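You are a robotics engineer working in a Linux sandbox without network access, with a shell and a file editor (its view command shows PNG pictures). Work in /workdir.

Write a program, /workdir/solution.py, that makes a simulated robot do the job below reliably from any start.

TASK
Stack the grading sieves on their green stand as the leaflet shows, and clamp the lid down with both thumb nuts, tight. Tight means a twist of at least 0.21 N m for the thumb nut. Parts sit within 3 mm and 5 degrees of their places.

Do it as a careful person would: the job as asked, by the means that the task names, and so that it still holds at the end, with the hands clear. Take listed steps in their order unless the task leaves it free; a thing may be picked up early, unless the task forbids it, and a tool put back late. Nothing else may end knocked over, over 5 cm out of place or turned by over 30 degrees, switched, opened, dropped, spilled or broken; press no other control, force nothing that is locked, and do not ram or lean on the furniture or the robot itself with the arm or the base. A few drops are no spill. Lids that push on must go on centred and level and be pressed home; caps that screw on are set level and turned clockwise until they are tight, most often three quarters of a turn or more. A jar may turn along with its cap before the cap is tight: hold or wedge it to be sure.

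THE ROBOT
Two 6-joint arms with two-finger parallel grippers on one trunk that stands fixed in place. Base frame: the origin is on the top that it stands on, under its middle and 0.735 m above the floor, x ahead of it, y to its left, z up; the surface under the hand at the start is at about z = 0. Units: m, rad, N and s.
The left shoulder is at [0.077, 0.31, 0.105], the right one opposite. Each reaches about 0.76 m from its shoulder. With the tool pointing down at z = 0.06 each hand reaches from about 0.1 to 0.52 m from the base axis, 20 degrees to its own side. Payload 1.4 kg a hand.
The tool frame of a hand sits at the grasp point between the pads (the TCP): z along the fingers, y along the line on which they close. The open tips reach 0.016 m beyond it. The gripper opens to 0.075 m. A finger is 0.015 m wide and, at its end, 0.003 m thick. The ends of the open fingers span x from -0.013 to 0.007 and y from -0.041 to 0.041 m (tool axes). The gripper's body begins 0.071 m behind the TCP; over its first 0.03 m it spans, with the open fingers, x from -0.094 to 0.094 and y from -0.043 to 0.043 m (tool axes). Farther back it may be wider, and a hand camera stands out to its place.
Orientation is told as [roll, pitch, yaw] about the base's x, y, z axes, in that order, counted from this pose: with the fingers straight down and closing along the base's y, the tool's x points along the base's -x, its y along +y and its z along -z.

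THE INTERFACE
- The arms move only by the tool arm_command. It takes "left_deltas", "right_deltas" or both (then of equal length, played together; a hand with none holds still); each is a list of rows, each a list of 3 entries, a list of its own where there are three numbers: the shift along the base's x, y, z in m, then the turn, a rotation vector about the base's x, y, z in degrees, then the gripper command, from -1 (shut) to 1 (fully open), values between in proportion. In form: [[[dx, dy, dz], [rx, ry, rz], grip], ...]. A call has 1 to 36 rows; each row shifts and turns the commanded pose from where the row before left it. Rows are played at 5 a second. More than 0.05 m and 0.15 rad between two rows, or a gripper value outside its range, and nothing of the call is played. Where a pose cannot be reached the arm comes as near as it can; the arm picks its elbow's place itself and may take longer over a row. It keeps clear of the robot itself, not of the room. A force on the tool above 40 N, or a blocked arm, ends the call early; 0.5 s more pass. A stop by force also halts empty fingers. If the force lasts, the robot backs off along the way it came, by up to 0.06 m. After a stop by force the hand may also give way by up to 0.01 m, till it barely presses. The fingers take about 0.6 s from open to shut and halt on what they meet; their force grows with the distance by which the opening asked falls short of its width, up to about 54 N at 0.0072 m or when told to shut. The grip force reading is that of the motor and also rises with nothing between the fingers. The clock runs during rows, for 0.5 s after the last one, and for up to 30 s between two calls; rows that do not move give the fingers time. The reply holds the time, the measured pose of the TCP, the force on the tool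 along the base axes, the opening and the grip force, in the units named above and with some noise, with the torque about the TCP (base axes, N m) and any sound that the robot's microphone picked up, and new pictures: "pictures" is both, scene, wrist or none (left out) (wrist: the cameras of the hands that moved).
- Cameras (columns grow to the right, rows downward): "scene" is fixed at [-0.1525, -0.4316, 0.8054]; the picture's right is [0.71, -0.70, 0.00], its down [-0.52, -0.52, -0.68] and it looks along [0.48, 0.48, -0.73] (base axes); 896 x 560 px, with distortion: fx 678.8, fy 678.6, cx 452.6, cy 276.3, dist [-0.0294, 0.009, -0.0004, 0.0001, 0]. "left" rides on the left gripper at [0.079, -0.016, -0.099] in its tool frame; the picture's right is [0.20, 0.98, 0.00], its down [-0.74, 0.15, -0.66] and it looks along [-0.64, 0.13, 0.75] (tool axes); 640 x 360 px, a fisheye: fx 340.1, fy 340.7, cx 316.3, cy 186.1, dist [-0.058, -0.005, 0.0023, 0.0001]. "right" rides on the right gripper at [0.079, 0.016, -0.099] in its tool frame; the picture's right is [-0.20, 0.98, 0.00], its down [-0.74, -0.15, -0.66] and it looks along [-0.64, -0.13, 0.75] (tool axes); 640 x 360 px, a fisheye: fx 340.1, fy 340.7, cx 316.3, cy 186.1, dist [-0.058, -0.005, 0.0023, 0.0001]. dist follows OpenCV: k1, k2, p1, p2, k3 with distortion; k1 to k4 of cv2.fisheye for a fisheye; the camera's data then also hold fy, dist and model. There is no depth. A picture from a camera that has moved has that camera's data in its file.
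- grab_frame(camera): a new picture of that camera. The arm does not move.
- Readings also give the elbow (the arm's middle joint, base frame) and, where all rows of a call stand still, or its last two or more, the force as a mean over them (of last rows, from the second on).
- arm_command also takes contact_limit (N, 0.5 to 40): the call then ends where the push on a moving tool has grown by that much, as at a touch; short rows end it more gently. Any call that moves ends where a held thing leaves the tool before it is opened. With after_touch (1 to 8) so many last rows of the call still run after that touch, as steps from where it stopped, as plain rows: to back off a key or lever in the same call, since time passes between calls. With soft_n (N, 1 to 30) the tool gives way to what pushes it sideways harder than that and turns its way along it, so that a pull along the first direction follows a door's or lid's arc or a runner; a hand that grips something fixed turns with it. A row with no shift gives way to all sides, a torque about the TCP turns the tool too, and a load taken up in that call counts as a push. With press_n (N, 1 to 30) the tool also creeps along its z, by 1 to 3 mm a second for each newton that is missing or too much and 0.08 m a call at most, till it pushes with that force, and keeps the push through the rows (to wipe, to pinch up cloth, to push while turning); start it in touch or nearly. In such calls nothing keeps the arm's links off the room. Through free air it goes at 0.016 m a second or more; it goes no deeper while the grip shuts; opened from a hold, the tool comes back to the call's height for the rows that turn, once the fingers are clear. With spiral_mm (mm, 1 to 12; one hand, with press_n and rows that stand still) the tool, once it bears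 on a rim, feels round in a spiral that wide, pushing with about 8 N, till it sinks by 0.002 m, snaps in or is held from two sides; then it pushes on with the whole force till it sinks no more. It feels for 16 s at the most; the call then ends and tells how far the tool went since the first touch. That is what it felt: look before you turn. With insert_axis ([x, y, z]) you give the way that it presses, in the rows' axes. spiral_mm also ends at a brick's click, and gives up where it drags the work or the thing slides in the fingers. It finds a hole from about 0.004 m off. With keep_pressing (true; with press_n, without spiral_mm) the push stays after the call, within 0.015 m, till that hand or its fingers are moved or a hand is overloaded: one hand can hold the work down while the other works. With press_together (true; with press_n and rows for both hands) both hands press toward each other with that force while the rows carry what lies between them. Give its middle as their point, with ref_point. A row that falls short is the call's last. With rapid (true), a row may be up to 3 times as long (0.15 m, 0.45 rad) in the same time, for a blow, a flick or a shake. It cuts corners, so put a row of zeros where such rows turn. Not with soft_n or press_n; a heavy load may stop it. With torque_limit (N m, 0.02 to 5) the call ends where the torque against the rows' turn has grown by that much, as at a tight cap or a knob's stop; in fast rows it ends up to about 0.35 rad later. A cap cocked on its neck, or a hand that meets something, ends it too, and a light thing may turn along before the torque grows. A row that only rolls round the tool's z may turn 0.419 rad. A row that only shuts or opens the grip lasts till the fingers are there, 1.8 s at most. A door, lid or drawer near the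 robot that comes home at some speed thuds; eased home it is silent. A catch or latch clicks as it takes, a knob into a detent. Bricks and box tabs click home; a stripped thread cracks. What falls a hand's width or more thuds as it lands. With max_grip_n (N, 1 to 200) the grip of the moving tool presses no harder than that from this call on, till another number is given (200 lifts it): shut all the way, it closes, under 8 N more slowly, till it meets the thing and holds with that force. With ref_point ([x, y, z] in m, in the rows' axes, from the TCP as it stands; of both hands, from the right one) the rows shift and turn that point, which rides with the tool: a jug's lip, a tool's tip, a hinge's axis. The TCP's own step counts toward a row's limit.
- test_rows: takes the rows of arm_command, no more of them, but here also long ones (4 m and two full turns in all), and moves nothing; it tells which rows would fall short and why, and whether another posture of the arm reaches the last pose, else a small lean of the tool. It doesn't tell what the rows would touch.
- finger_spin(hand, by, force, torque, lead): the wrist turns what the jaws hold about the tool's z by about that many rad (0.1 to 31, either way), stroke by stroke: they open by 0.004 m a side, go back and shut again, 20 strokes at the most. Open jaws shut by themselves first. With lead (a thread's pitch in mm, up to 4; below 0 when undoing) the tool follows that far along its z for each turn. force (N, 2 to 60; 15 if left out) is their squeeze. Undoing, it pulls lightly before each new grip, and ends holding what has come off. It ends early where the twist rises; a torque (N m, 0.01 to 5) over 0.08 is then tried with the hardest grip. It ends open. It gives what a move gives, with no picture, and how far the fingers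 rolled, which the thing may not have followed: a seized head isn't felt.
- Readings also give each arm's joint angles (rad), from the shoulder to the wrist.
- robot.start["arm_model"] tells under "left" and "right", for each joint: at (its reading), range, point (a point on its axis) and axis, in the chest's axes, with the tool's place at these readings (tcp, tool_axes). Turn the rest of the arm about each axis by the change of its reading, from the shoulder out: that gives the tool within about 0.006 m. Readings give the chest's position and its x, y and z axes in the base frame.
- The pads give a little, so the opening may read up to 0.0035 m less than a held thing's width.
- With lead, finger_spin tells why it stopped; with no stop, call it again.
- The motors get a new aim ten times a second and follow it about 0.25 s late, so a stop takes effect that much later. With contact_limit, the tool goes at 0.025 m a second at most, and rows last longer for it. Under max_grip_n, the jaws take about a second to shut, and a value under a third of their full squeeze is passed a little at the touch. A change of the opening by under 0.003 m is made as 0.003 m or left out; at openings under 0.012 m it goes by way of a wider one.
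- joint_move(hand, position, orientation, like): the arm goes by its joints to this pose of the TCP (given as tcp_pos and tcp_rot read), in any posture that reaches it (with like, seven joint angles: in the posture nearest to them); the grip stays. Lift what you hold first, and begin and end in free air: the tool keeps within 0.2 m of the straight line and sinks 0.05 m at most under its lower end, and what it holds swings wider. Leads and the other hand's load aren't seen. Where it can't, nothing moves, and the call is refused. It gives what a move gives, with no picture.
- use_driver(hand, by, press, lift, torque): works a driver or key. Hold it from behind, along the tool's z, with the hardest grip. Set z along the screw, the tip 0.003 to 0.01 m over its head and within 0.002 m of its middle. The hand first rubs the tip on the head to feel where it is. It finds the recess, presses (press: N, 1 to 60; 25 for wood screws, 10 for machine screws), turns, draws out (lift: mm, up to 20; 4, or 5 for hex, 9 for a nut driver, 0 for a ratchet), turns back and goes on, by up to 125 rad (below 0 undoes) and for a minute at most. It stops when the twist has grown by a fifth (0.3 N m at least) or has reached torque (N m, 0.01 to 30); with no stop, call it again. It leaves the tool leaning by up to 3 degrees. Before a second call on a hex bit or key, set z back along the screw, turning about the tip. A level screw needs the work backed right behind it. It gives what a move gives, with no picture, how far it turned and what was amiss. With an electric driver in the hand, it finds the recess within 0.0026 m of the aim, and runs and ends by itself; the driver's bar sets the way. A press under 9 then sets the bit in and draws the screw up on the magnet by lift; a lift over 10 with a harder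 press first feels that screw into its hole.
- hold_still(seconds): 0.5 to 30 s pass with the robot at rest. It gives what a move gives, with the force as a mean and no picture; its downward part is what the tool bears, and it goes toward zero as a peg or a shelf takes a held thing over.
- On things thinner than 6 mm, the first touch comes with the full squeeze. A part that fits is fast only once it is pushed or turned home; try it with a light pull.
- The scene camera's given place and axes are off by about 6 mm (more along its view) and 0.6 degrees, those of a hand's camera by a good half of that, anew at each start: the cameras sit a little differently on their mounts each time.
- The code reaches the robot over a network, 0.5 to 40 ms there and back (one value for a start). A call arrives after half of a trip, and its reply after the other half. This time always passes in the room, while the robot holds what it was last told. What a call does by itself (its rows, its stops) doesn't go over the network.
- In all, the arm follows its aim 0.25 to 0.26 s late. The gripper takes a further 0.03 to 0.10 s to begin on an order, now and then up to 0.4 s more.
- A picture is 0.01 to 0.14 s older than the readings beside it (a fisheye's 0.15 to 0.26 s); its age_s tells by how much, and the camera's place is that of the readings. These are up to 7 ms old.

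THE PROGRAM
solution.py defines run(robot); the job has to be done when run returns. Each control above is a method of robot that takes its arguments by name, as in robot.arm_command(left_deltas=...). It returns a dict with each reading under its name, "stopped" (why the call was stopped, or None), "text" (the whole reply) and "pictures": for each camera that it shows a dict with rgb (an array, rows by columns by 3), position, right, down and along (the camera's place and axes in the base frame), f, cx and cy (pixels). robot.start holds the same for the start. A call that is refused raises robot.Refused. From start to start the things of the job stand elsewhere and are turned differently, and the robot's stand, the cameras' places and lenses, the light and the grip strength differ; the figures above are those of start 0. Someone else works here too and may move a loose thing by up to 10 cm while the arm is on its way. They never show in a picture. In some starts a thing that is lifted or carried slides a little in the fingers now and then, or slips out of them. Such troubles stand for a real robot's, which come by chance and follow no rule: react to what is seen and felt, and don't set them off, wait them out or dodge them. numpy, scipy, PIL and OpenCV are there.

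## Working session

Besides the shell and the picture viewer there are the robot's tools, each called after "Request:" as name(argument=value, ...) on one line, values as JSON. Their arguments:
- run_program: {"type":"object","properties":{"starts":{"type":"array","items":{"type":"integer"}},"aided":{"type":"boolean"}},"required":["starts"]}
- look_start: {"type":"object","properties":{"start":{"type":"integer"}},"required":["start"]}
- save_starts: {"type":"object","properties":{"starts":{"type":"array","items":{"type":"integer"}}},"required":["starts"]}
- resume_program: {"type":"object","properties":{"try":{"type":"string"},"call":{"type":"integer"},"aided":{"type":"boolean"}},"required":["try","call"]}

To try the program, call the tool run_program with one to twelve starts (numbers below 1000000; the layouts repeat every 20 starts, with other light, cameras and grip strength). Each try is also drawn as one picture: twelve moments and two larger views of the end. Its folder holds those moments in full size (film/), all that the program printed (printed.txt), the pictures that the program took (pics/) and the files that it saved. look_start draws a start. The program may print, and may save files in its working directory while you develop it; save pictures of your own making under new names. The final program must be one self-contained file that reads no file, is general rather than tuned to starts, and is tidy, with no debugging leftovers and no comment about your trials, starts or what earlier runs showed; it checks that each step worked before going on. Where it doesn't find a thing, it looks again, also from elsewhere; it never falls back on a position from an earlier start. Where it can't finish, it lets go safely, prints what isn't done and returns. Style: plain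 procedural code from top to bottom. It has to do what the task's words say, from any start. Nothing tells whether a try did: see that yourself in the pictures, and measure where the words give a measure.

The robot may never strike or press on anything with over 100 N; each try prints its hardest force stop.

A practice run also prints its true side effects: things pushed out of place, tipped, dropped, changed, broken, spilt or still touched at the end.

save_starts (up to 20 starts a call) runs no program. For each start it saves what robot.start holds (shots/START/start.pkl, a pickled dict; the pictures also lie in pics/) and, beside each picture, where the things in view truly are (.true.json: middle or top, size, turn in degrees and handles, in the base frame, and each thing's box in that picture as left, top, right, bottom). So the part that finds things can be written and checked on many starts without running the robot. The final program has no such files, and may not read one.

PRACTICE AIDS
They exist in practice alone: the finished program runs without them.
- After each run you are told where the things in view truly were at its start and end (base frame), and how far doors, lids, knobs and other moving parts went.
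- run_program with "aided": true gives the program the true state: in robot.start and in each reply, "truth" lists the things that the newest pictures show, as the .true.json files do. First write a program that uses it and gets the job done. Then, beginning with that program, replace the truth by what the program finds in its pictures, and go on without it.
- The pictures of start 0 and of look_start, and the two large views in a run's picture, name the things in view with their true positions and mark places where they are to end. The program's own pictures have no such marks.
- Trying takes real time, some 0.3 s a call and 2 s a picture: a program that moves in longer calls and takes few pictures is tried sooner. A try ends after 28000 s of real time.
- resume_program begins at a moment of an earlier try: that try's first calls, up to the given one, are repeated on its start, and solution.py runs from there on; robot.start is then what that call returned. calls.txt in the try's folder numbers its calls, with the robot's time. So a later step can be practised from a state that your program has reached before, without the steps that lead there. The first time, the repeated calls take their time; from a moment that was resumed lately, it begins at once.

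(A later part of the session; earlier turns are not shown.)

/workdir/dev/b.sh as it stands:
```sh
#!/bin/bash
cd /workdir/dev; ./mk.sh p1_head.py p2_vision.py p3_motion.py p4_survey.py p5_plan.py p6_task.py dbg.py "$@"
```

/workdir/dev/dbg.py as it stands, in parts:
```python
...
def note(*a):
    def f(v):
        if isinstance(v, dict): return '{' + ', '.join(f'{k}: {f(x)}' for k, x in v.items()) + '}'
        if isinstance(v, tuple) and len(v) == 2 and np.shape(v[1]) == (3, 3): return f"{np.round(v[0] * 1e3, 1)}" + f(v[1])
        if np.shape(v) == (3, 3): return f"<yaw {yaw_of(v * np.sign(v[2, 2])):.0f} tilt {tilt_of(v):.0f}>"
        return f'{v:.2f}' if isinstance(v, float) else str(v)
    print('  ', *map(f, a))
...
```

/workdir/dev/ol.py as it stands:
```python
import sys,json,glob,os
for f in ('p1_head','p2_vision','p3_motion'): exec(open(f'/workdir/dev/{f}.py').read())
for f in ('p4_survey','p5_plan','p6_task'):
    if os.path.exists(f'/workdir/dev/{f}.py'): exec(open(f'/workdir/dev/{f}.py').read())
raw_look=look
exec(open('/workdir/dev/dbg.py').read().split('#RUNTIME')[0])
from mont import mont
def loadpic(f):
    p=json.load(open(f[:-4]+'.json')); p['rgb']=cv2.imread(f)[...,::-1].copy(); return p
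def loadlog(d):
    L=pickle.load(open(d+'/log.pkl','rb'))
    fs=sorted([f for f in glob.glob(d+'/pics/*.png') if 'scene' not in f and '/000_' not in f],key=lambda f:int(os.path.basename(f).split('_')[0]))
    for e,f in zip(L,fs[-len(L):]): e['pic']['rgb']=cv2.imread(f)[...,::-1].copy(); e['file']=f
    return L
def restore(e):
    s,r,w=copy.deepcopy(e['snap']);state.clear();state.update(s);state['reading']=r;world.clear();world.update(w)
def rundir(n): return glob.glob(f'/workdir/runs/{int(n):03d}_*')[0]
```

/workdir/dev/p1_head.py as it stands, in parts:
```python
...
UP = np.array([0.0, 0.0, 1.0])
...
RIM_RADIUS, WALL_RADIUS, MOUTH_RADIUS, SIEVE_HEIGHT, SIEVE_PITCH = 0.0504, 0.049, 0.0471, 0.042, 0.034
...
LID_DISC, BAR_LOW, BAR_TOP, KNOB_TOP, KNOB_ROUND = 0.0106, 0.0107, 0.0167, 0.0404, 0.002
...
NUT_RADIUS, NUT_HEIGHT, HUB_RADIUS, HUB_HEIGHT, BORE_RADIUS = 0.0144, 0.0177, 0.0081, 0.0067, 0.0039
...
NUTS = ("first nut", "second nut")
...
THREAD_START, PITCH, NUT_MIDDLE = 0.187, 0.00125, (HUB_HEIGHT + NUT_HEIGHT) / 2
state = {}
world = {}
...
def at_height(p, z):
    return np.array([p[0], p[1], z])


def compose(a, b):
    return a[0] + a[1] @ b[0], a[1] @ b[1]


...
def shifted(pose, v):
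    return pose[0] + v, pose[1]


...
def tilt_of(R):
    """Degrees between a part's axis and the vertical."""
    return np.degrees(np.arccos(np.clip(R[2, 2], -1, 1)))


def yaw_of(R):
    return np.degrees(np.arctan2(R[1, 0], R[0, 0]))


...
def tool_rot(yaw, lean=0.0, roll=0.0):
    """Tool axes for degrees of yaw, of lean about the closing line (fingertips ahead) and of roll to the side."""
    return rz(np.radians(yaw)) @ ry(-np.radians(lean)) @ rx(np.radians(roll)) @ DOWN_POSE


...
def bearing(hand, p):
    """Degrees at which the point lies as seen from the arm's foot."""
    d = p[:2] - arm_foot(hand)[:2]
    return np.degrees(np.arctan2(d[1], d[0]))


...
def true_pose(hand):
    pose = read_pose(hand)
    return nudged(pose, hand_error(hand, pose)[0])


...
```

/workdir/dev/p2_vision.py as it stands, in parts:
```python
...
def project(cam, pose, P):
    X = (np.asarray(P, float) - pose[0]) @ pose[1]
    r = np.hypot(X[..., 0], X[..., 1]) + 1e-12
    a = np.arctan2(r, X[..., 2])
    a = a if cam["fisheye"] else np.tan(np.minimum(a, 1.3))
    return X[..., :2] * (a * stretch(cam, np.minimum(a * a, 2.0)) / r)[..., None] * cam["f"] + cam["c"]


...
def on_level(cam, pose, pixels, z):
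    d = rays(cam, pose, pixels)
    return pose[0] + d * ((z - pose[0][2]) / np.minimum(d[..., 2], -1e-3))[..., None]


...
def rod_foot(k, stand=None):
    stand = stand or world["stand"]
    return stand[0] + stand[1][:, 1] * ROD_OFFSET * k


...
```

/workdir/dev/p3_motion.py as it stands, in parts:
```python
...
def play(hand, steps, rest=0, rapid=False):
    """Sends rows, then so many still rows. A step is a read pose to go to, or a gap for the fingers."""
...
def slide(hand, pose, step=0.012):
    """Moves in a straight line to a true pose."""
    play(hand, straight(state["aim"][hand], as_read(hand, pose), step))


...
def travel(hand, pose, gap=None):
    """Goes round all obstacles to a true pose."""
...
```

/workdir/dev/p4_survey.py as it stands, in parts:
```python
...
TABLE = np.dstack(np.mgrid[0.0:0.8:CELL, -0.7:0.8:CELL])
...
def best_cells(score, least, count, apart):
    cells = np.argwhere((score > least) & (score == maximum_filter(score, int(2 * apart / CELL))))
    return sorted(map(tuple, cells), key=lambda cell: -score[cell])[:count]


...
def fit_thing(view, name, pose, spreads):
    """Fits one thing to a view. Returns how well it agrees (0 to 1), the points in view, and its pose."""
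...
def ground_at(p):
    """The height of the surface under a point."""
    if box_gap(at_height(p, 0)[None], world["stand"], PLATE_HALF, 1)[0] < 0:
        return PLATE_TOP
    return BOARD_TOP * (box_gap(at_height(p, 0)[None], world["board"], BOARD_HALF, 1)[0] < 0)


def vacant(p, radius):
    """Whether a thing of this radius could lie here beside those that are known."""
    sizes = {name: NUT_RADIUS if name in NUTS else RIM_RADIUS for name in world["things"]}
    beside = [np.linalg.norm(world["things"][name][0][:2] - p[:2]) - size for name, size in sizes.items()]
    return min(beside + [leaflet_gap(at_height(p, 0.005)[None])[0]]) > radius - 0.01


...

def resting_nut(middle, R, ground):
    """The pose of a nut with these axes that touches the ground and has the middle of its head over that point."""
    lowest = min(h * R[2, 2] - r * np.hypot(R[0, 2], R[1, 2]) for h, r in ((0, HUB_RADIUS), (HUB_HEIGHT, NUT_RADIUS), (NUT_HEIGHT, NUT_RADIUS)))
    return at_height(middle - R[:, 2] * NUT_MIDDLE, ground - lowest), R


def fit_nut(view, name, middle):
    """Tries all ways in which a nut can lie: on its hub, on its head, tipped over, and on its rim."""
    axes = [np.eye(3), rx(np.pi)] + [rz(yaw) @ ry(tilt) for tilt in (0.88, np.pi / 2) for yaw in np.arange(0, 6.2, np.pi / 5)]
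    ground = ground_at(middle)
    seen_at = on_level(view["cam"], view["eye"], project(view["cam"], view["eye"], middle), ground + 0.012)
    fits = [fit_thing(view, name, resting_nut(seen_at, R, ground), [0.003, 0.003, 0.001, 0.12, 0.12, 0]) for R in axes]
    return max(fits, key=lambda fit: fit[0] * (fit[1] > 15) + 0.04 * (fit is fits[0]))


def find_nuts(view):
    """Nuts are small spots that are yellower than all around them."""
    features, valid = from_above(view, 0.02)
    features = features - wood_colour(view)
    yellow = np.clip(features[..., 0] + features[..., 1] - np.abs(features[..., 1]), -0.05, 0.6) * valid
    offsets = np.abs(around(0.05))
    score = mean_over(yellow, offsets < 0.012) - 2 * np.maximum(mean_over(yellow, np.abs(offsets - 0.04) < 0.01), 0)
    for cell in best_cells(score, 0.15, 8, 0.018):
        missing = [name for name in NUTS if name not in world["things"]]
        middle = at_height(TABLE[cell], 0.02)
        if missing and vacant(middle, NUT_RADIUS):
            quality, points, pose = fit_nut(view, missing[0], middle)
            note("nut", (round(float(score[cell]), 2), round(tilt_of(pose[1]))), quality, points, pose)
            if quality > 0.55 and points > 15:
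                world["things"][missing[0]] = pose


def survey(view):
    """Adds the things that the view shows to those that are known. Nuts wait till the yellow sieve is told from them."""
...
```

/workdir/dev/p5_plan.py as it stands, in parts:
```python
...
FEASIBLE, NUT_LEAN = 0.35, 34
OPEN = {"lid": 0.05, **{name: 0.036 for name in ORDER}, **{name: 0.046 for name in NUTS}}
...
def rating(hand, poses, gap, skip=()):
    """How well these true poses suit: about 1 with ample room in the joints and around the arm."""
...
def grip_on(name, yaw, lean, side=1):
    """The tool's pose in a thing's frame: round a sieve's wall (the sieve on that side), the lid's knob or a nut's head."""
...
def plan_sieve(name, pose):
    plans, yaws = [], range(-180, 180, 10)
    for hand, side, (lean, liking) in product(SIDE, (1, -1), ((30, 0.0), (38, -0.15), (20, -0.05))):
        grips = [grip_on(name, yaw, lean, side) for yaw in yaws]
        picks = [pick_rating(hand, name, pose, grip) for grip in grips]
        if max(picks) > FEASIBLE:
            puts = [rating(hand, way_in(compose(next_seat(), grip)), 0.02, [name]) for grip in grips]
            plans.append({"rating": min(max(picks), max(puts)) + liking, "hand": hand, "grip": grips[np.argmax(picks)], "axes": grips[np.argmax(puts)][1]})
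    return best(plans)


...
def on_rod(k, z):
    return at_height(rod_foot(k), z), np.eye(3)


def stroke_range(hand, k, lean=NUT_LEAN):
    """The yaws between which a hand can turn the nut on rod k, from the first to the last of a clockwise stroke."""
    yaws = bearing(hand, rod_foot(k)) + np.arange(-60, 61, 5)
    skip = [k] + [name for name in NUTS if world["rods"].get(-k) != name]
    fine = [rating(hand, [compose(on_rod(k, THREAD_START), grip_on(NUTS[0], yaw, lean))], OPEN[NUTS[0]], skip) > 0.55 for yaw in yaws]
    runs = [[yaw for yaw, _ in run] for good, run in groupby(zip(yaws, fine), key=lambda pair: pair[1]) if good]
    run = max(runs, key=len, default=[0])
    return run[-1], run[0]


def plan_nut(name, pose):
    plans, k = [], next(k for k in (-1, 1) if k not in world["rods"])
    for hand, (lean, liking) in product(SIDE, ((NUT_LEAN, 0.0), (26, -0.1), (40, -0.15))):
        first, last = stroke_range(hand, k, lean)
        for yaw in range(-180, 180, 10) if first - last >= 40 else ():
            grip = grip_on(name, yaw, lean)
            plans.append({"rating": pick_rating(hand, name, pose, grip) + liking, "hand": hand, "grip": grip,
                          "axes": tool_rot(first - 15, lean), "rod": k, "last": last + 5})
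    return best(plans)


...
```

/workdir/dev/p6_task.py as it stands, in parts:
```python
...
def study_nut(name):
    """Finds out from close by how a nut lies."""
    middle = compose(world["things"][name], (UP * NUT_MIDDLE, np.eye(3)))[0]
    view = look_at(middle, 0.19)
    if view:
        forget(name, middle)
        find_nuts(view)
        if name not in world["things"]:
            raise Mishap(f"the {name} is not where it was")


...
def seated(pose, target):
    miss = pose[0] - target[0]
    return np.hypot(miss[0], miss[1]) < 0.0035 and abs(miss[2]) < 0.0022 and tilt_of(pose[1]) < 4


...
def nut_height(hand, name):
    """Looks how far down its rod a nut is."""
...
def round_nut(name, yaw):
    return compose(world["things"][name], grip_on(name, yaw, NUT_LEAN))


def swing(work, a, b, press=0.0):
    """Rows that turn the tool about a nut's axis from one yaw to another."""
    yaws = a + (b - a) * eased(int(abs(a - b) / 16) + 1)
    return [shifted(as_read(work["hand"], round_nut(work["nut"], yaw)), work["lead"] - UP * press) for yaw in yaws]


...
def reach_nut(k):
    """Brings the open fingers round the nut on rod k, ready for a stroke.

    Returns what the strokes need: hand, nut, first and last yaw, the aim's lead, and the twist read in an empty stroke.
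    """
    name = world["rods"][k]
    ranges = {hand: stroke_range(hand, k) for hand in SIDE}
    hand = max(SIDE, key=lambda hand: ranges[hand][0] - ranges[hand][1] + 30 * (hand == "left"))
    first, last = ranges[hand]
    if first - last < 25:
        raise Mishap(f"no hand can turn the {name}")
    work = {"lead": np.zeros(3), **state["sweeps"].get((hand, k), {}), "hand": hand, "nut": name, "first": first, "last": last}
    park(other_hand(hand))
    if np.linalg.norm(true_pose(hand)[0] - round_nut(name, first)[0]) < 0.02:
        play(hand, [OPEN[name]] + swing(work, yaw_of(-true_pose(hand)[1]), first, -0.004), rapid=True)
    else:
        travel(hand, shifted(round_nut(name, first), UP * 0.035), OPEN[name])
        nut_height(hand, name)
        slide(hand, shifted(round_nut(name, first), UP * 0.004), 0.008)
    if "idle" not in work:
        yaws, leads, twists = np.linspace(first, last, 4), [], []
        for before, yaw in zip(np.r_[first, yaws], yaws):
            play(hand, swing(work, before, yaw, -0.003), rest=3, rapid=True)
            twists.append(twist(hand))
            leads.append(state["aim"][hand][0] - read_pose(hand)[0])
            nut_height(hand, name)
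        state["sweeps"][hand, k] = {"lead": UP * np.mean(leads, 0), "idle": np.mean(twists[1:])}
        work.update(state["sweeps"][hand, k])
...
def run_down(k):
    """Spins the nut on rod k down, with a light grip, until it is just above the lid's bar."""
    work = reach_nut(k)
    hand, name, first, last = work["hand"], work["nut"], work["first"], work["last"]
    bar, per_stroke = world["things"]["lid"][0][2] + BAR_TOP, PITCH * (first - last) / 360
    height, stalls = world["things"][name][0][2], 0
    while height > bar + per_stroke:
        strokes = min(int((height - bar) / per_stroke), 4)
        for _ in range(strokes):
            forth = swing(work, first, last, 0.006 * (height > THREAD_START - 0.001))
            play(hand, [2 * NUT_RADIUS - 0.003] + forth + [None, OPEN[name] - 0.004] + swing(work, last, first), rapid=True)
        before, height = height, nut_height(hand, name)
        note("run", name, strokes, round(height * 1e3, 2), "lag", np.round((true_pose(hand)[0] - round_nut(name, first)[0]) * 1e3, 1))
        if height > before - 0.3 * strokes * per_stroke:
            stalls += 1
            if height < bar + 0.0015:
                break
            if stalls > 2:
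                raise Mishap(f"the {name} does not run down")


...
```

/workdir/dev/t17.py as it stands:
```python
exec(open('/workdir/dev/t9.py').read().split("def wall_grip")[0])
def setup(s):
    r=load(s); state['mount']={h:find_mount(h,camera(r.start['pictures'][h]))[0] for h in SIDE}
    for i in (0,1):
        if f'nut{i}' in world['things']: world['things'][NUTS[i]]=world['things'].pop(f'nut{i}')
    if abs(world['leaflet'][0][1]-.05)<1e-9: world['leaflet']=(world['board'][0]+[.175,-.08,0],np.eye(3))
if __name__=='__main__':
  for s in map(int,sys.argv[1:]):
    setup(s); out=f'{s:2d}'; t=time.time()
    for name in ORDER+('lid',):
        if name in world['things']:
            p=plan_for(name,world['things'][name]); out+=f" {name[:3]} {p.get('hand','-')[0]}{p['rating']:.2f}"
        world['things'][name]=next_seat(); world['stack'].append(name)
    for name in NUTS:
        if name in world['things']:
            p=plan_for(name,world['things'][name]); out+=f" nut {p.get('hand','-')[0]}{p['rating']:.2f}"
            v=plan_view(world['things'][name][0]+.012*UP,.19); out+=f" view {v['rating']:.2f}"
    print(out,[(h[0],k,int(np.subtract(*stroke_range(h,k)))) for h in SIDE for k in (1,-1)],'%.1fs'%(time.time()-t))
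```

```bash
cd /workdir/dev; cat > sub.py <<'E'
def sub(f, a, b, n=1):
    f = '/workdir/dev/' + f
    s = open(f).read(); assert s.count(a) >= 1, (f, a); assert n == 0 or s.count(a) == n, (f, a, s.count(a)); open(f, 'w').write(s.replace(a, b))
E
python3 - <<'E'
from sub import sub
sub('p5_plan.py', '((30, 0.0), (38, -0.15), (20, -0.05))):', '((30, 0.0), (38, -0.15), (20, -0.05), (10, -0.2))):')
sub('p5_plan.py', '''def stroke_range(hand, k, lean=NUT_LEAN):
    """The yaws between which a hand can turn the nut on rod k, from the first to the last of a clockwise stroke."""
    yaws = bearing(hand, rod_foot(k)) + np.arange(-60, 61, 5)
    skip = [k] + [name for name in NUTS if world["rods"].get(-k) != name]
    fine = [rating(hand, [compose(on_rod(k, THREAD_START), grip_on(NUTS[0], yaw, lean))], OPEN[NUTS[0]], skip) > 0.55 for yaw in yaws]
    runs = [[yaw for yaw, _ in run] for good, run in groupby(zip(yaws, fine), key=lambda pair: pair[1]) if good]
    run = max(runs, key=len, default=[0])
    return run[-1], run[0]
''', '''def stroke_range(hand, k, lean=NUT_LEAN):
    """The yaws at which a hand can begin and end a clockwise stroke at rod k, and one at which it can come from above."""
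    skip = [k] + [name for name in NUTS if world["rods"].get(-k) != name]

    def suits(yaw, height):
        return rating(hand, [compose(on_rod(k, THREAD_START + height), grip_on(NUTS[0], yaw, lean))], OPEN[NUTS[0]], skip)

    yaws = bearing(hand, rod_foot(k)) + np.arange(60, -61, -5)
    run = max((list(run) for good, run in groupby(yaws, key=lambda yaw: suits(yaw, 0) > 0.5) if good), key=len, default=[])
    entries = [yaw for yaw in run[2:] if suits(yaw, 0.03) > 0.4]
    return (run[0], run[-1], entries[min(1, len(entries) - 1)]) if entries else (0, 0, 0)
''')
sub('p5_plan.py', '''        first, last = stroke_range(hand, k, lean)
        for yaw in range(-180, 180, 10) if first - last >= 40 else ():''', '''        _, last, entry = stroke_range(hand, k, lean)
        for yaw in range(-180, 180, 10) if entry - last >= 30 else ():''')
sub('p5_plan.py', 'tool_rot(first - 15, lean)', 'tool_rot(entry, lean)')
sub('p6_task.py', '''    first, last = ranges[hand]
''', '''    first, last, entry = ranges[hand]
''')
sub('p6_task.py', '''    if np.linalg.norm(true_pose(hand)[0] - round_nut(name, first)[0]) < 0.02:
        play(hand, [OPEN[name]] + swing(work, yaw_of(-true_pose(hand)[1]), first, -0.004), rapid=True)
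    else:
        travel(hand, shifted(round_nut(name, first), UP * 0.035), OPEN[name])
        nut_height(hand, name)
        slide(hand, shifted(round_nut(name, first), UP * 0.004), 0.008)
''', '''    if np.linalg.norm(true_pose(hand)[0] - round_nut(name, entry)[0]) > 0.02:
        travel(hand, shifted(round_nut(name, entry), UP * 0.033), OPEN[name])
        nut_height(hand, name)
        slide(hand, shifted(round_nut(name, entry), UP * 0.004), 0.008)
    play(hand, [OPEN[name]] + swing(work, yaw_of(-true_pose(hand)[1]), first, -0.004), rapid=True)
''')
sub('p6_task.py', '''    work = reach_nut(k)
    hand, name, first, last = work["hand"], work["nut"], work["first"], work["last"]
    bar, per_stroke = world["things"]["lid"][0][2] + BAR_TOP, PITCH * (first - last) / 360
    height, stalls = world["things"][name][0][2], 0
    while''', '''    bar, height, stalls = world["things"]["lid"][0][2] + BAR_TOP, world["things"][world["rods"][k]][0][2], 0
    if height < bar + 0.0015:
        return
    work = reach_nut(k)
    hand, name, first, last = work["hand"], work["nut"], work["first"], work["last"]
    per_stroke = PITCH * (first - last) / 360
    while''')
sub('p6_task.py', 'abs(miss[2]) < 0.0022 and', '-0.005 < miss[2] < 0.0022 and')
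sub('p4_survey.py', '''    for cell in best_cells(score, 0.15, 8, 0.018):
        missing = [name for name in NUTS if name not in world["things"]]
        middle = at_height(TABLE[cell], 0.02)
        if missing and vacant(middle, NUT_RADIUS):
            quality, points, pose = fit_nut(view, missing[0], middle)
            note("nut", (round(float(score[cell]), 2), round(tilt_of(pose[1]))), quality, points, pose)
            if quality > 0.55 and points > 15:
                world["things"][missing[0]] = pose
''', '''    for cell in best_cells(score, 0.15, 8, 0.018):
        missing = [name for name in NUTS if name not in world["things"]]
        middle = at_height(TABLE[cell], 0.02)
        middle = on_level(view["cam"], view["eye"], project(view["cam"], view["eye"], middle), ground_at(middle) + NUT_MIDDLE)
        if missing and vacant(middle, NUT_RADIUS):
            name = min(missing, key=lambda name: np.linalg.norm(state["hints"].get(name, UP) - middle))
            quality, points, pose = fit_nut(view, name, middle)
            note("nut", (round(float(score[cell]), 2), round(tilt_of(pose[1]))), quality, points, pose)
            if quality > 0.55 and points > 15 and vacant(middle_of(pose), NUT_RADIUS):
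                world["things"][name] = pose
''')
sub('p4_survey.py', '''    ground = ground_at(middle)
    seen_at = on_level(view["cam"], view["eye"], project(view["cam"], view["eye"], middle), ground + 0.012)
    fits = [fit_thing(view, name, resting_nut(seen_at, R, ground), ''', '''    fits = [fit_thing(view, name, resting_nut(middle, R, ground_at(middle)), ''')
sub('p4_survey.py', '''def resting_nut(''', '''def middle_of(nut):
    return nut[0] + nut[1][:, 2] * NUT_MIDDLE


def resting_nut(''')
sub('p4_survey.py', '''    sizes = {name: NUT_RADIUS if name in NUTS else RIM_RADIUS for name in world["things"]}
    beside = [np.linalg.norm(world["things"][name][0][:2] - p[:2]) - size for name, size in sizes.items()]
''', '''    beside = [np.linalg.norm((middle_of(pose) - p)[:2]) - (NUT_RADIUS + 0.004 if name in NUTS else RIM_RADIUS)
              for name, pose in world["things"].items() if name not in world["rods"].values()]
''')
sub('p6_task.py', '''    middle = compose(world["things"][name], (UP * NUT_MIDDLE, np.eye(3)))[0]
''', '''    middle = middle_of(world["things"][name])
''')
sub('t17.py', 'int(np.subtract(*stroke_range(h,k)))', 'int(np.subtract(*stroke_range(h,k)[:2])),int(np.subtract(*stroke_range(h,k)[:0:-1]))')
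E
cat t9.py | head -30; (python3 t17.py 0 1 2 3 4 5 6 7 8 9 > /tmp/o1 &  python3 t17.py 10 11 12 13 14 15 16 17 18 19 > /tmp/o2; wait; cat /tmp/o1 /tmp/o2)
```

```text
exec(open('/workdir/dev/ol.py').read())
class Rb: pass
def load(s):
    r=Rb(); r.start=pickle.load(open(f'/workdir/shots/{s}/start.pkl','rb')); begin(r)
    T={}
    for c in ['scene','left','right']:
        for t in json.load(open(f'/workdir/shots/{s}/pics/000_{c}.true.json'))['things']: T[(t['name'],tuple(t['centre']))]=t
    world['leaflet']=(np.array([.475,.05,0]),np.eye(3))
    world_from_truth(list(T.values())); return r
def wall_grip(foot, yaw, lean, side):
    R = tool_rot(yaw, lean)
    return foot + UP * (SIEVE_HEIGHT - 0.004) - side * WALL_RADIUS * R[:, 1], R
if __name__=='__main__':
  for s in map(int,sys.argv[1:]):
    load(s); print('start',s,world['stand'][0])
    for n,name in enumerate(ORDER):
        seat=at_height(world['stand'][0],PLATE_TOP+n*SIEVE_PITCH)
        for hand in SIDE:
            out=[]
            for lean in (0,10,20,30,40):
                for side in (1,-1):
                    res=[]
                    for foot,up,gap in ((world['things'][name][0],.045,.04),(seat,.03,.02)):
                        best=(-1,0,0,0)
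                        for yaw in range(-180,180,10):
                            g=wall_grip(foot,yaw,lean,side); P=[g,shifted(g,UP*up)]
                            jr=min(joint_room(joints_for(hand,p)) for p in P)
                            if jr<0.03: continue
                            c=clearance(hand,P,gap,None,(name,'arm','plate','ground')+tuple(world['stack'])).min()
                            sc=min(c/.025,jr/.25)
 0 pan l1.03 fin l1.11 med r0.98 coa l1.15 lid l0.95 nut l0.95 view 0.78 nut l0.95 view 0.70 [('l', 1, 120, 105), ('l', -1, 105, 85), ('r', 1, 0, 0), ('r', -1, 90, 65)] 1.9s
 1 pan r1.01 fin l1.10 med l1.08 coa l1.13 lid l1.08 nut l0.93 view 0.76 nut l0.14 view 0.80 [('l', 1, 120, 105), ('l', -1, 120, 105), ('r', 1, 0, 0), ('r', -1, 80, 55)] 2.1s
 2 pan r1.03 fin l1.12 med r1.13 coa l1.15 lid r0.97 nut r0.95 view 0.88 nut l0.95 view 0.78 [('l', 1, 120, 105), ('l', -1, 105, 85), ('r', 1, 0, 0), ('r', -1, 120, 105)] 2.3s
 3 pan l0.94 fin l1.09 med l1.11 coa l1.12 lid l1.09 nut l0.95 view 0.87 nut l0.95 view 0.79 [('l', 1, 120, 105), ('l', -1, 120, 105), ('r', 1, 0, 0), ('r', -1, 0, 0)] 2.2s
 4 pan l0.94 fin l1.09 med l1.11 coa l1.12 lid l1.09 nut l0.95 view 0.79 nut l0.60 view 0.57 [('l', 1, 120, 105), ('l', -1, 120, 105), ('r', 1, 0, 0), ('r', -1, 0, 0)] 2.1s
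 5 pan r1.01 fin l1.10 med l1.09 coa l1.13 lid l1.08 nut l0.95 view 0.86 nut l0.31 view 0.13 [('l', 1, 120, 105), ('l', -1, 120, 105), ('r', 1, 0, 0), ('r', -1, 80, 55)] 2.2s
 6 pan l1.03 fin l1.11 med r0.98 coa l1.15 lid l0.95 nut l0.95 view 0.80 nut l0.95 view 0.72 [('l', 1, 120, 105), ('l', -1, 105, 85), ('r', 1, 0, 0), ('r', -1, 90, 65)] 2.0s
 7 pan l1.03 fin l1.11 med r0.98 coa l1.15 lid l0.95 nut l0.80 view 0.78 nut l-0.02 view 0.71 [('l', 1, 120, 105), ('l', -1, 105, 85), ('r', 1, 0, 0), ('r', -1, 90, 65)] 2.0s
 8 pan r1.01 fin l1.10 med r0.91 coa l1.13 lid l1.08 nut l0.95 view 0.81 nut l0.60 view 0.68 [('l', 1, 120, 105), ('l', -1, 120, 105), ('r', 1, 0, 0), ('r', -1, 80, 55)] 2.1s
 9 pan r1.03 fin l1.12 med r1.13 coa l1.14 lid r0.97 nut l0.95 view 0.82 nut l0.02 view 0.77 [('l', 1, 120, 105), ('l', -1, 105, 85), ('r', 1, 0, 0), ('r', -1, 120, 105)] 2.2s
10 pan l1.03 fin l1.11 med l1.04 coa l1.15 lid l0.95 nut l0.95 view 0.83 nut l0.70 view 0.62 [('l', 1, 120, 105), ('l', -1, 105, 85), ('r', 1, 0, 0), ('r', -1, 90, 65)] 2.0s
11 pan r1.01 fin l1.10 med l0.97 coa l1.13 lid l1.08 nut l0.95 view 0.75 nut l0.95 view 0.50 [('l', 1, 120, 105), ('l', -1, 120, 105), ('r', 1, 0, 0), ('r', -1, 80, 55)] 2.1s
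12 pan l0.94 fin l1.09 med l1.11 coa l1.13 lid l1.09 nut l0.95 view 0.84 nut l0.68 view 0.77 [('l', 1, 120, 105), ('l', -1, 120, 105), ('r', 1, 0, 0), ('r', -1, 0, 0)] 2.0s
13 pan l0.93 fin l1.09 med l1.11 coa l1.14 lid l1.10 nut l0.95 view 0.75 nut l0.28 view 0.74 [('l', 1, 120, 105), ('l', -1, 120, 105), ('r', 1, 0, 0), ('r', -1, 0, 0)] 2.1s
14 pan l1.03 fin l1.11 med r0.98 coa l1.15 lid l0.95 nut l0.95 view 0.85 nut l0.95 view 0.78 [('l', 1, 120, 105), ('l', -1, 105, 85), ('r', 1, 0, 0), ('r', -1, 90, 65)] 2.0s
15 pan r1.01 fin l1.10 med l1.11 coa l1.14 lid l1.08 nut l0.95 view 0.85 nut l0.95 view 0.66 [('l', 1, 120, 105), ('l', -1, 120, 105), ('r', 1, 0, 0), ('r', -1, 80, 55)] 2.2s
16 pan l1.03 fin l1.10 med l1.12 coa l1.14 lid l1.06 nut l0.95 view 0.86 nut l0.95 view 0.64 [('l', 1, 120, 105), ('l', -1, 110, 95), ('r', 1, 0, 0), ('r', -1, 0, 0)] 1.9s
17 pan r1.03 fin l1.12 med r1.13 coa l1.14 lid r0.97 nut l0.68 view 0.80 nut l0.95 view 0.60 [('l', 1, 120, 105), ('l', -1, 105, 85), ('r', 1, 0, 0), ('r', -1, 120, 105)] 2.3s
18 pan r1.03 fin l1.12 med r1.13 coa l1.15 lid r0.97 nut l0.95 view 0.82 nut l0.68 view 0.80 [('l', 1, 120, 105), ('l', -1, 105, 85), ('r', 1, 0, 0), ('r', -1, 120, 105)] 2.3s
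19 pan l1.03 fin l1.11 med r0.98 coa l1.15 lid l0.95 nut l0.95 view 0.79 nut l0.95 view 0.60 [('l', 1, 120, 105), ('l', -1, 105, 85), ('r', 1, 0, 0), ('r', -1, 90, 65)] 1.9s
```

```bash
cd /workdir; dev/b.sh
```

```text
(no output)
```

Request:
run_program(starts=[21,22,24,25,26,27,28,29,30,32,33,37], aided=true)

```text
start 21: the program ran to its end; ended at 824 s after 552 calls; force stops 0; side effects: none; picture: runs/023_start21/film.png
truly, at the start (base frame, m): catch pan middle [0.231, -0.024, 0.03], turned -90.0 degrees; fine sieve middle [0.251, 0.475, 0.03], turned 134.0 degrees; medium sieve middle [0.219, -0.218, 0.03], turned 130.0 degrees; coarse sieve middle [0.231, 0.316, 0.03], turned -90.0 degrees; clamp lid middle [0.391, -0.059, 0.03], turned -78.0 degrees; thumb nut middle [0.236, 0.17, 0.018], turned -46.0 degrees; thumb nut middle [0.459, 0.309, 0.014], turned 84.0 degrees; sieve stand middle [0.341, 0.146, 0.101], turned -90.0 degrees; sieve work board middle [0.301, 0.146, 0.005], turned -90.0 degrees; sieve leaflet middle [0.571, 0.015, 0.133], turned -90.0 degrees
truly, at the end (base frame, m): catch pan middle [0.342, 0.146, 0.048], turned -68.0 degrees; fine sieve middle [0.341, 0.146, 0.082], turned 61.0 degrees; medium sieve middle [0.341, 0.146, 0.116], turned 168.0 degrees; coarse sieve middle [0.341, 0.147, 0.15], turned -152.0 degrees; clamp lid middle [0.341, 0.147, 0.183], turned -89.0 degrees; thumb nut middle [0.341, 0.076, 0.189], turned -65.0 degrees; thumb nut middle [0.341, 0.216, 0.189], turned -69.0 degrees; sieve work board middle [0.301, 0.146, 0.005], turned -90.0 degrees; sieve stand middle [0.341, 0.146, 0.101], turned -90.0 degrees
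c183 Trying again: the left arm did not get there (stopped in row 5 (left hand): the held thing left the tool; the commanded pose is now the measured one).
c449 The grader is stacked and both nuts are tight.
c449 ! calls 449 looks 99 real 1660 s

start 22: the program ran to its end; ended at 841 s after 568 calls; force stops 0; side effects: none; picture: runs/023_start22/film.png
truly, at the start (base frame, m): catch pan middle [0.231, -0.124, 0.03], turned -90.0 degrees; fine sieve middle [0.348, 0.376, 0.03], turned -95.0 degrees; medium sieve middle [0.24, -0.263, 0.03], turned 142.0 degrees; coarse sieve middle [0.231, 0.216, 0.03], turned -90.0 degrees; clamp lid middle [0.391, -0.159, 0.03], turned -78.0 degrees; thumb nut middle [0.23, 0.132, 0.018], turned -145.0 degrees; thumb nut middle [0.491, 0.232, 0.009], turned -175.0 degrees; sieve leaflet middle [0.571, -0.107, 0.133], turned -89.0 degrees; sieve stand middle [0.341, 0.046, 0.101], turned -90.0 degrees; sieve work board middle [0.301, 0.046, 0.005], turned -90.0 degrees
truly, at the end (base frame, m): catch pan middle [0.342, 0.046, 0.048], turned -50.0 degrees; fine sieve middle [0.342, 0.046, 0.082], turned -155.0 degrees; medium sieve middle [0.343, 0.045, 0.116], turned -116.0 degrees; coarse sieve middle [0.342, 0.045, 0.15], turned -161.0 degrees; clamp lid middle [0.341, 0.045, 0.183], turned -90.0 degrees; thumb nut middle [0.341, -0.024, 0.189], turned 180.0 degrees; thumb nut middle [0.341, 0.116, 0.189], turned 131.0 degrees
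c479 The grader is stacked and both nuts are tight.
c479 ! calls 479 looks 87 real 1641 s

start 24: the program ran to its end; ended at 675 s after 441 calls; force stops 0; side effects: none; picture: runs/023_start24/film.png
truly, at the start (base frame, m): catch pan middle [0.231, 0.026, 0.03], turned -90.0 degrees; fine sieve middle [0.324, 0.563, 0.03], turned 55.0 degrees; medium sieve middle [0.257, -0.203, 0.03], turned 117.0 degrees; coarse sieve middle [0.231, 0.366, 0.03], turned -90.0 degrees; clamp lid middle [0.391, -0.009, 0.03], turned -78.0 degrees; thumb nut middle [0.439, 0.486, 0.018], turned 94.0 degrees; thumb nut middle [0.384, 0.324, 0.018], turned -34.0 degrees; sieve work board middle [0.301, 0.196, 0.005], turned -90.0 degrees; sieve stand middle [0.341, 0.196, 0.101], turned -90.0 degrees; sieve leaflet middle [0.57, 0.048, 0.133], turned -90.0 degrees
truly, at the end (base frame, m): catch pan middle [0.342, 0.195, 0.048], turned -62.0 degrees; fine sieve middle [0.342, 0.196, 0.082], turned -25.0 degrees; medium sieve middle [0.341, 0.196, 0.116], turned 163.0 degrees; coarse sieve middle [0.341, 0.197, 0.15], turned -163.0 degrees; clamp lid middle [0.34, 0.196, 0.183], turned -90.0 degrees; thumb nut middle [0.341, 0.126, 0.189], turned 126.0 degrees; thumb nut middle [0.341, 0.266, 0.189], turned -38.0 degrees; sieve work board middle [0.301, 0.196, 0.005], turned -90.0 degrees; sieve stand middle [0.341, 0.196, 0.101], turned -90.0 degrees
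c359 The grader is stacked and both nuts are tight.
c359 ! calls 359 looks 79 real 1376 s

start 25: the program ran to its end; ended at 756 s after 526 calls; force stops 0; side effects: none; picture: runs/023_start25/film.png
truly, at the start (base frame, m): catch pan middle [0.231, -0.024, 0.03], turned -90.0 degrees; fine sieve middle [0.387, 0.463, 0.03], turned -170.0 degrees; medium sieve middle [0.21, -0.208, 0.03], turned 111.0 degrees; coarse sieve middle [0.231, 0.316, 0.03], turned -90.0 degrees; clamp lid middle [0.391, -0.059, 0.03], turned -78.0 degrees; thumb nut middle [0.342, 0.347, 0.018], turned -168.0 degrees; thumb nut middle [0.435, 0.198, 0.018], turned 103.0 degrees; sieve stand middle [0.341, 0.146, 0.101], turned -90.0 degrees; sieve work board middle [0.301, 0.146, 0.005], turned -90.0 degrees; sieve leaflet middle [0.574, 0.03, 0.133], turned -91.0 degrees
truly, at the end (base frame, m): catch pan middle [0.342, 0.145, 0.048], turned -54.0 degrees; fine sieve middle [0.342, 0.146, 0.082], turned 133.0 degrees; medium sieve middle [0.342, 0.147, 0.116], turned 93.0 degrees; coarse sieve middle [0.341, 0.147, 0.15], turned -107.0 degrees; clamp lid middle [0.34, 0.146, 0.183], turned -90.0 degrees; thumb nut middle [0.341, 0.076, 0.189], turned 156.0 degrees; thumb nut middle [0.342, 0.216, 0.189], turned 96.0 degrees; sieve work board middle [0.301, 0.146, 0.005], turned -90.0 degrees; sieve stand middle [0.341, 0.146, 0.101], turned -90.0 degrees
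c57 Trying again: the left arm did not get there (stopped in row 6 (left hand): the held thing left the tool; the commanded pose is now the measured one).
c435 The grader is stacked and both nuts are tight.
c435 ! calls 435 looks 88 real 1556 s

start 26: the program ran to its end; ended at 731 s after 517 calls; force stops 0; side effects: none; picture: runs/023_start26/film.png
truly, at the start (base frame, m): catch pan middle [0.287, -0.092, 0.03], turned 74.0 degrees; fine sieve middle [0.341, 0.42, 0.03], turned 40.0 degrees; medium sieve middle [0.287, -0.261, 0.03], turned 64.0 degrees; coarse sieve middle [0.324, 0.253, 0.03], turned -89.0 degrees; clamp lid middle [0.441, -0.109, 0.03], turned -78.0 degrees; thumb nut middle [0.453, 0.373, 0.018], turned 72.0 degrees; thumb nut middle [0.556, 0.266, 0.009], turned 62.0 degrees; sieve leaflet middle [0.625, -0.032, 0.133], turned -91.0 degrees; sieve work board middle [0.351, 0.096, 0.005], turned -90.0 degrees; sieve stand middle [0.391, 0.096, 0.101], turned -90.0 degrees
truly, at the end (base frame, m): catch pan middle [0.392, 0.096, 0.048], turned 92.0 degrees; fine sieve middle [0.393, 0.096, 0.082], turned -23.0 degrees; medium sieve middle [0.392, 0.095, 0.116], turned 157.0 degrees; coarse sieve middle [0.392, 0.095, 0.15], turned -72.0 degrees; clamp lid middle [0.391, 0.096, 0.183], turned -91.0 degrees; thumb nut middle [0.391, 0.026, 0.189], turned 0.0 degrees; thumb nut middle [0.391, 0.166, 0.189], turned 19.0 degrees
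c431 The grader is stacked and both nuts are tight.
c431 ! calls 431 looks 84 real 1413 s

start 27: the program ran to its end; ended at 929 s after 687 calls; force stops 0; side effects: none; picture: runs/023_start27/film.png
truly, at the start (base frame, m): catch pan middle [0.305, -0.083, 0.03], turned 88.0 degrees; fine sieve middle [0.382, 0.432, 0.03], turned 178.0 degrees; medium sieve middle [0.262, -0.253, 0.03], turned 156.0 degrees; coarse sieve middle [0.317, 0.292, 0.03], turned -65.0 degrees; clamp lid middle [0.441, -0.109, 0.03], turned -78.0 degrees; thumb nut middle [0.294, 0.121, 0.018], turned -29.0 degrees; thumb nut middle [0.509, 0.239, 0.013], turned 118.0 degrees; sieve stand middle [0.391, 0.096, 0.101], turned -90.0 degrees; sieve work board middle [0.351, 0.096, 0.005], turned -90.0 degrees; sieve leaflet middle [0.621, -0.008, 0.133], turned -89.0 degrees
truly, at the end (base frame, m): catch pan middle [0.392, 0.096, 0.048], turned 107.0 degrees; fine sieve middle [0.392, 0.095, 0.082], turned 117.0 degrees; medium sieve middle [0.392, 0.095, 0.116], turned -111.0 degrees; coarse sieve middle [0.392, 0.095, 0.15], turned -116.0 degrees; clamp lid middle [0.391, 0.095, 0.184], turned -91.0 degrees; thumb nut middle [0.391, 0.026, 0.188], turned 151.0 degrees; thumb nut middle [0.391, 0.166, 0.19], turned 44.0 degrees
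c585 The grader is stacked and both nuts are tight.
c585 ! calls 585 looks 100 real 2166 s

start 28: the program ran to its end; ended at 1066 s after 846 calls; force stops 0; side effects: none; picture: runs/023_start28/film.png
truly, at the start (base frame, m): catch pan middle [0.236, -0.057, 0.03], turned -76.0 degrees; fine sieve middle [0.338, 0.513, 0.03], turned -154.0 degrees; medium sieve middle [0.298, -0.253, 0.03], turned 52.0 degrees; coarse sieve middle [0.231, 0.316, 0.03], turned -90.0 degrees; clamp lid middle [0.391, -0.059, 0.03], turned -78.0 degrees; thumb nut middle [0.429, 0.375, 0.018], turned -8.0 degrees; thumb nut middle [0.495, 0.291, 0.009], turned -93.0 degrees; sieve work board middle [0.301, 0.146, 0.005], turned -90.0 degrees; sieve stand middle [0.341, 0.146, 0.101], turned -90.0 degrees; sieve leaflet middle [0.569, 0.046, 0.133], turned -89.0 degrees
truly, at the end (base frame, m): catch pan middle [0.342, 0.146, 0.048], turned -44.0 degrees; fine sieve middle [0.343, 0.146, 0.082], turned 164.0 degrees; medium sieve middle [0.342, 0.146, 0.116], turned 101.0 degrees; coarse sieve middle [0.341, 0.145, 0.15], turned -152.0 degrees; clamp lid middle [0.342, 0.145, 0.183], turned -90.0 degrees; thumb nut middle [0.341, 0.076, 0.189], turned -63.0 degrees; thumb nut middle [0.341, 0.216, 0.189], turned -66.0 degrees; sieve work board middle [0.301, 0.146, 0.005], turned -90.0 degrees; sieve stand middle [0.341, 0.146, 0.101], turned -90.0 degrees
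c46 Trying again: the fine is not where it was.
c276 Trying again: the lid does not go into its place.
c412 Trying again: the lid does not go into its place.
c443 Trying again: the lid has slipped.
c720 The grader is stacked and both nuts are tight.
c720 ! calls 720 looks 123 real 2205 s

start 29: the program ran to its end; ended at 790 s after 545 calls; force stops 0; side effects: none; picture: runs/023_start29/film.png
truly, at the start (base frame, m): catch pan middle [0.245, -0.137, 0.03], turned 170.0 degrees; fine sieve middle [0.256, 0.41, 0.03], turned -31.0 degrees; medium sieve middle [0.269, -0.329, 0.03], turned 86.0 degrees; coarse sieve middle [0.274, 0.208, 0.03], turned 2.0 degrees; clamp lid middle [0.391, -0.159, 0.03], turned -78.0 degrees; thumb nut middle [0.412, 0.297, 0.018], turned 96.0 degrees; thumb nut middle [0.459, 0.231, 0.013], turned -23.0 degrees; sieve stand middle [0.341, 0.046, 0.101], turned -90.0 degrees; sieve leaflet middle [0.566, -0.074, 0.133], turned -90.0 degrees; sieve work board middle [0.301, 0.046, 0.005], turned -90.0 degrees
truly, at the end (base frame, m): catch pan middle [0.342, 0.046, 0.048], turned -117.0 degrees; fine sieve middle [0.342, 0.047, 0.082], turned -162.0 degrees; medium sieve middle [0.341, 0.046, 0.116], turned -151.0 degrees; coarse sieve middle [0.341, 0.046, 0.15], turned 31.0 degrees; clamp lid middle [0.341, 0.045, 0.183], turned -90.0 degrees; thumb nut middle [0.341, -0.024, 0.189], turned 63.0 degrees; thumb nut middle [0.341, 0.116, 0.189], turned -169.0 degrees
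c455 The grader is stacked and both nuts are tight.
c455 ! calls 455 looks 88 real 1576 s

start 30: the program ran to its end; ended at 712 s after 483 calls; force stops 0; side effects: none; picture: runs/023_start30/film.png
truly, at the start (base frame, m): catch pan middle [0.281, -0.074, 0.03], turned -90.0 degrees; fine sieve middle [0.413, 0.415, 0.03], turned -88.0 degrees; medium sieve middle [0.286, -0.203, 0.03], turned -74.0 degrees; coarse sieve middle [0.281, 0.266, 0.03], turned -90.0 degrees; clamp lid middle [0.441, -0.109, 0.03], turned -78.0 degrees; thumb nut middle [0.405, 0.308, 0.018], turned 83.0 degrees; thumb nut middle [0.41, 0.217, 0.018], turned -13.0 degrees; sieve stand middle [0.391, 0.096, 0.101], turned -90.0 degrees; sieve work board middle [0.351, 0.096, 0.005], turned -90.0 degrees; sieve leaflet middle [0.617, -0.04, 0.133], turned -90.0 degrees
truly, at the end (base frame, m): catch pan middle [0.391, 0.095, 0.048], turned -58.0 degrees; fine sieve middle [0.39, 0.096, 0.082], turned -150.0 degrees; medium sieve middle [0.391, 0.096, 0.116], turned 21.0 degrees; coarse sieve middle [0.391, 0.097, 0.15], turned -163.0 degrees; clamp lid middle [0.391, 0.096, 0.183], turned -91.0 degrees; thumb nut middle [0.391, 0.026, 0.189], turned -60.0 degrees; thumb nut middle [0.391, 0.166, 0.189], turned 54.0 degrees
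c207 Trying again: the left arm did not get there (stopped in row 6 (left hand): the held thing left the tool; the commanded pose is now the measured one).
c401 The grader is stacked and both nuts are tight.
c401 ! calls 401 looks 80 real 1445 s

start 32: the program ran to its end; ended at 985 s after 644 calls; force stops 0; side effects: none; picture: runs/023_start32/film.png
truly, at the start (base frame, m): catch pan middle [0.231, 0.026, 0.03], turned -90.0 degrees; fine sieve middle [0.404, 0.519, 0.03], turned 138.0 degrees; medium sieve middle [0.269, -0.202, 0.03], turned -63.0 degrees; coarse sieve middle [0.229, 0.466, 0.03], turned 75.0 degrees; clamp lid middle [0.391, -0.009, 0.03], turned -78.0 degrees; thumb nut middle [0.358, 0.394, 0.018], turned 2.0 degrees; thumb nut middle [0.461, 0.355, 0.01], turned 28.0 degrees; sieve work board middle [0.301, 0.196, 0.005], turned -90.0 degrees; sieve stand middle [0.341, 0.196, 0.101], turned -90.0 degrees; sieve leaflet middle [0.573, 0.075, 0.133], turned -91.0 degrees
truly, at the end (base frame, m): catch pan middle [0.342, 0.195, 0.048], turned -62.0 degrees; fine sieve middle [0.342, 0.195, 0.082], turned 16.0 degrees; medium sieve middle [0.342, 0.196, 0.116], turned -36.0 degrees; coarse sieve middle [0.342, 0.196, 0.15], turned -29.0 degrees; clamp lid middle [0.342, 0.196, 0.183], turned -91.0 degrees; thumb nut middle [0.341, 0.126, 0.189], turned -133.0 degrees; thumb nut middle [0.341, 0.266, 0.189], turned 63.0 degrees; sieve work board middle [0.301, 0.196, 0.005], turned -90.0 degrees; sieve stand middle [0.341, 0.196, 0.101], turned -90.0 degrees
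c306 Trying again: the second nut is not where it was.
c310 Trying again: no hand can take the second nut as it lies.
c322 Trying again: no hand can take the second nut as it lies.
c346 Trying again: no hand can take the second nut as it lies.
c352 Trying again: the second nut is not where it was.
c357 Trying again: the second nut is not where it was.
c363 Trying again: the second nut is not where it was.
c522 The grader is stacked and both nuts are tight.
c522 ! calls 522 looks 112 real 1951 s

start 33: the program ran to its end; ended at 781 s after 548 calls; force stops 0; side effects: none; picture: runs/023_start33/film.png
truly, at the start (base frame, m): catch pan middle [0.281, 0.026, 0.03], turned -90.0 degrees; fine sieve middle [0.41, 0.505, 0.03], turned 101.0 degrees; medium sieve middle [0.289, -0.17, 0.03], turned -122.0 degrees; coarse sieve middle [0.347, 0.354, 0.03], turned -88.0 degrees; clamp lid middle [0.441, -0.009, 0.03], turned -78.0 degrees; thumb nut middle [0.294, 0.124, 0.018], turned -121.0 degrees; thumb nut middle [0.518, 0.359, 0.015], turned -91.0 degrees; sieve work board middle [0.351, 0.196, 0.005], turned -90.0 degrees; sieve stand middle [0.391, 0.196, 0.101], turned -90.0 degrees; sieve leaflet middle [0.62, -0.002, 0.133], turned -89.0 degrees
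truly, at the end (base frame, m): catch pan middle [0.392, 0.195, 0.048], turned -71.0 degrees; fine sieve middle [0.392, 0.196, 0.082], turned 19.0 degrees; medium sieve middle [0.392, 0.197, 0.116], turned -73.0 degrees; coarse sieve middle [0.391, 0.197, 0.15], turned -86.0 degrees; clamp lid middle [0.391, 0.196, 0.183], turned -90.0 degrees; thumb nut middle [0.391, 0.126, 0.189], turned -84.0 degrees; thumb nut middle [0.391, 0.266, 0.189], turned 166.0 degrees; sieve work board middle [0.351, 0.196, 0.005], turned -90.0 degrees; sieve stand middle [0.391, 0.196, 0.101], turned -90.0 degrees
c275 Trying again: the second nut has slipped.
c450 The grader is stacked and both nuts are tight.
c450 ! calls 450 looks 96 real 1514 s

start 37: the program ran to its end; ended at 649 s after 284 calls; force stops 0; side effects: none; picture: runs/023_start37/film.png
truly, at the start (base frame, m): catch pan middle [0.231, -0.124, 0.03], turned -90.0 degrees; fine sieve middle [0.358, 0.394, 0.03], turned -84.0 degrees; medium sieve middle [0.296, -0.264, 0.03], turned -90.0 degrees; coarse sieve middle [0.264, 0.227, 0.03], turned -122.0 degrees; clamp lid middle [0.391, -0.159, 0.03], turned -78.0 degrees; thumb nut middle [0.461, 0.245, 0.01], turned 48.0 degrees; thumb nut middle [0.441, 0.152, 0.018], turned 93.0 degrees; sieve stand middle [0.341, 0.046, 0.101], turned -90.0 degrees; sieve leaflet middle [0.572, -0.084, 0.133], turned -91.0 degrees; sieve work board middle [0.301, 0.046, 0.005], turned -90.0 degrees
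truly, at the end (base frame, m): catch pan middle [0.231, -0.124, 0.03], turned -90.0 degrees; fine sieve middle [0.358, 0.394, 0.03], turned -84.0 degrees; medium sieve middle [0.296, -0.264, 0.03], turned -90.0 degrees; coarse sieve middle [0.264, 0.227, 0.03], turned -122.0 degrees; clamp lid middle [0.391, -0.159, 0.03], turned -78.0 degrees; thumb nut middle [0.441, 0.152, 0.018], turned 93.0 degrees
c56 Trying again: the fine is nowhere to be seen.
c69 Trying again: the left arm did not get there (out of reach).
c124 Trying again: the fine is nowhere to be seen.
c141 Trying again: the right arm did not get there (out of reach).
c193 Trying again: the fine is nowhere to be seen.
c207 Trying again: the left arm did not get there (out of reach).
c208 Trying again: the left arm did not get there (out of reach).
c209 Trying again: the left arm did not get there (out of reach).
c210 Not done: the left arm did not get there (out of reach).
c210 ! calls 210 looks 65 real 793 s
```

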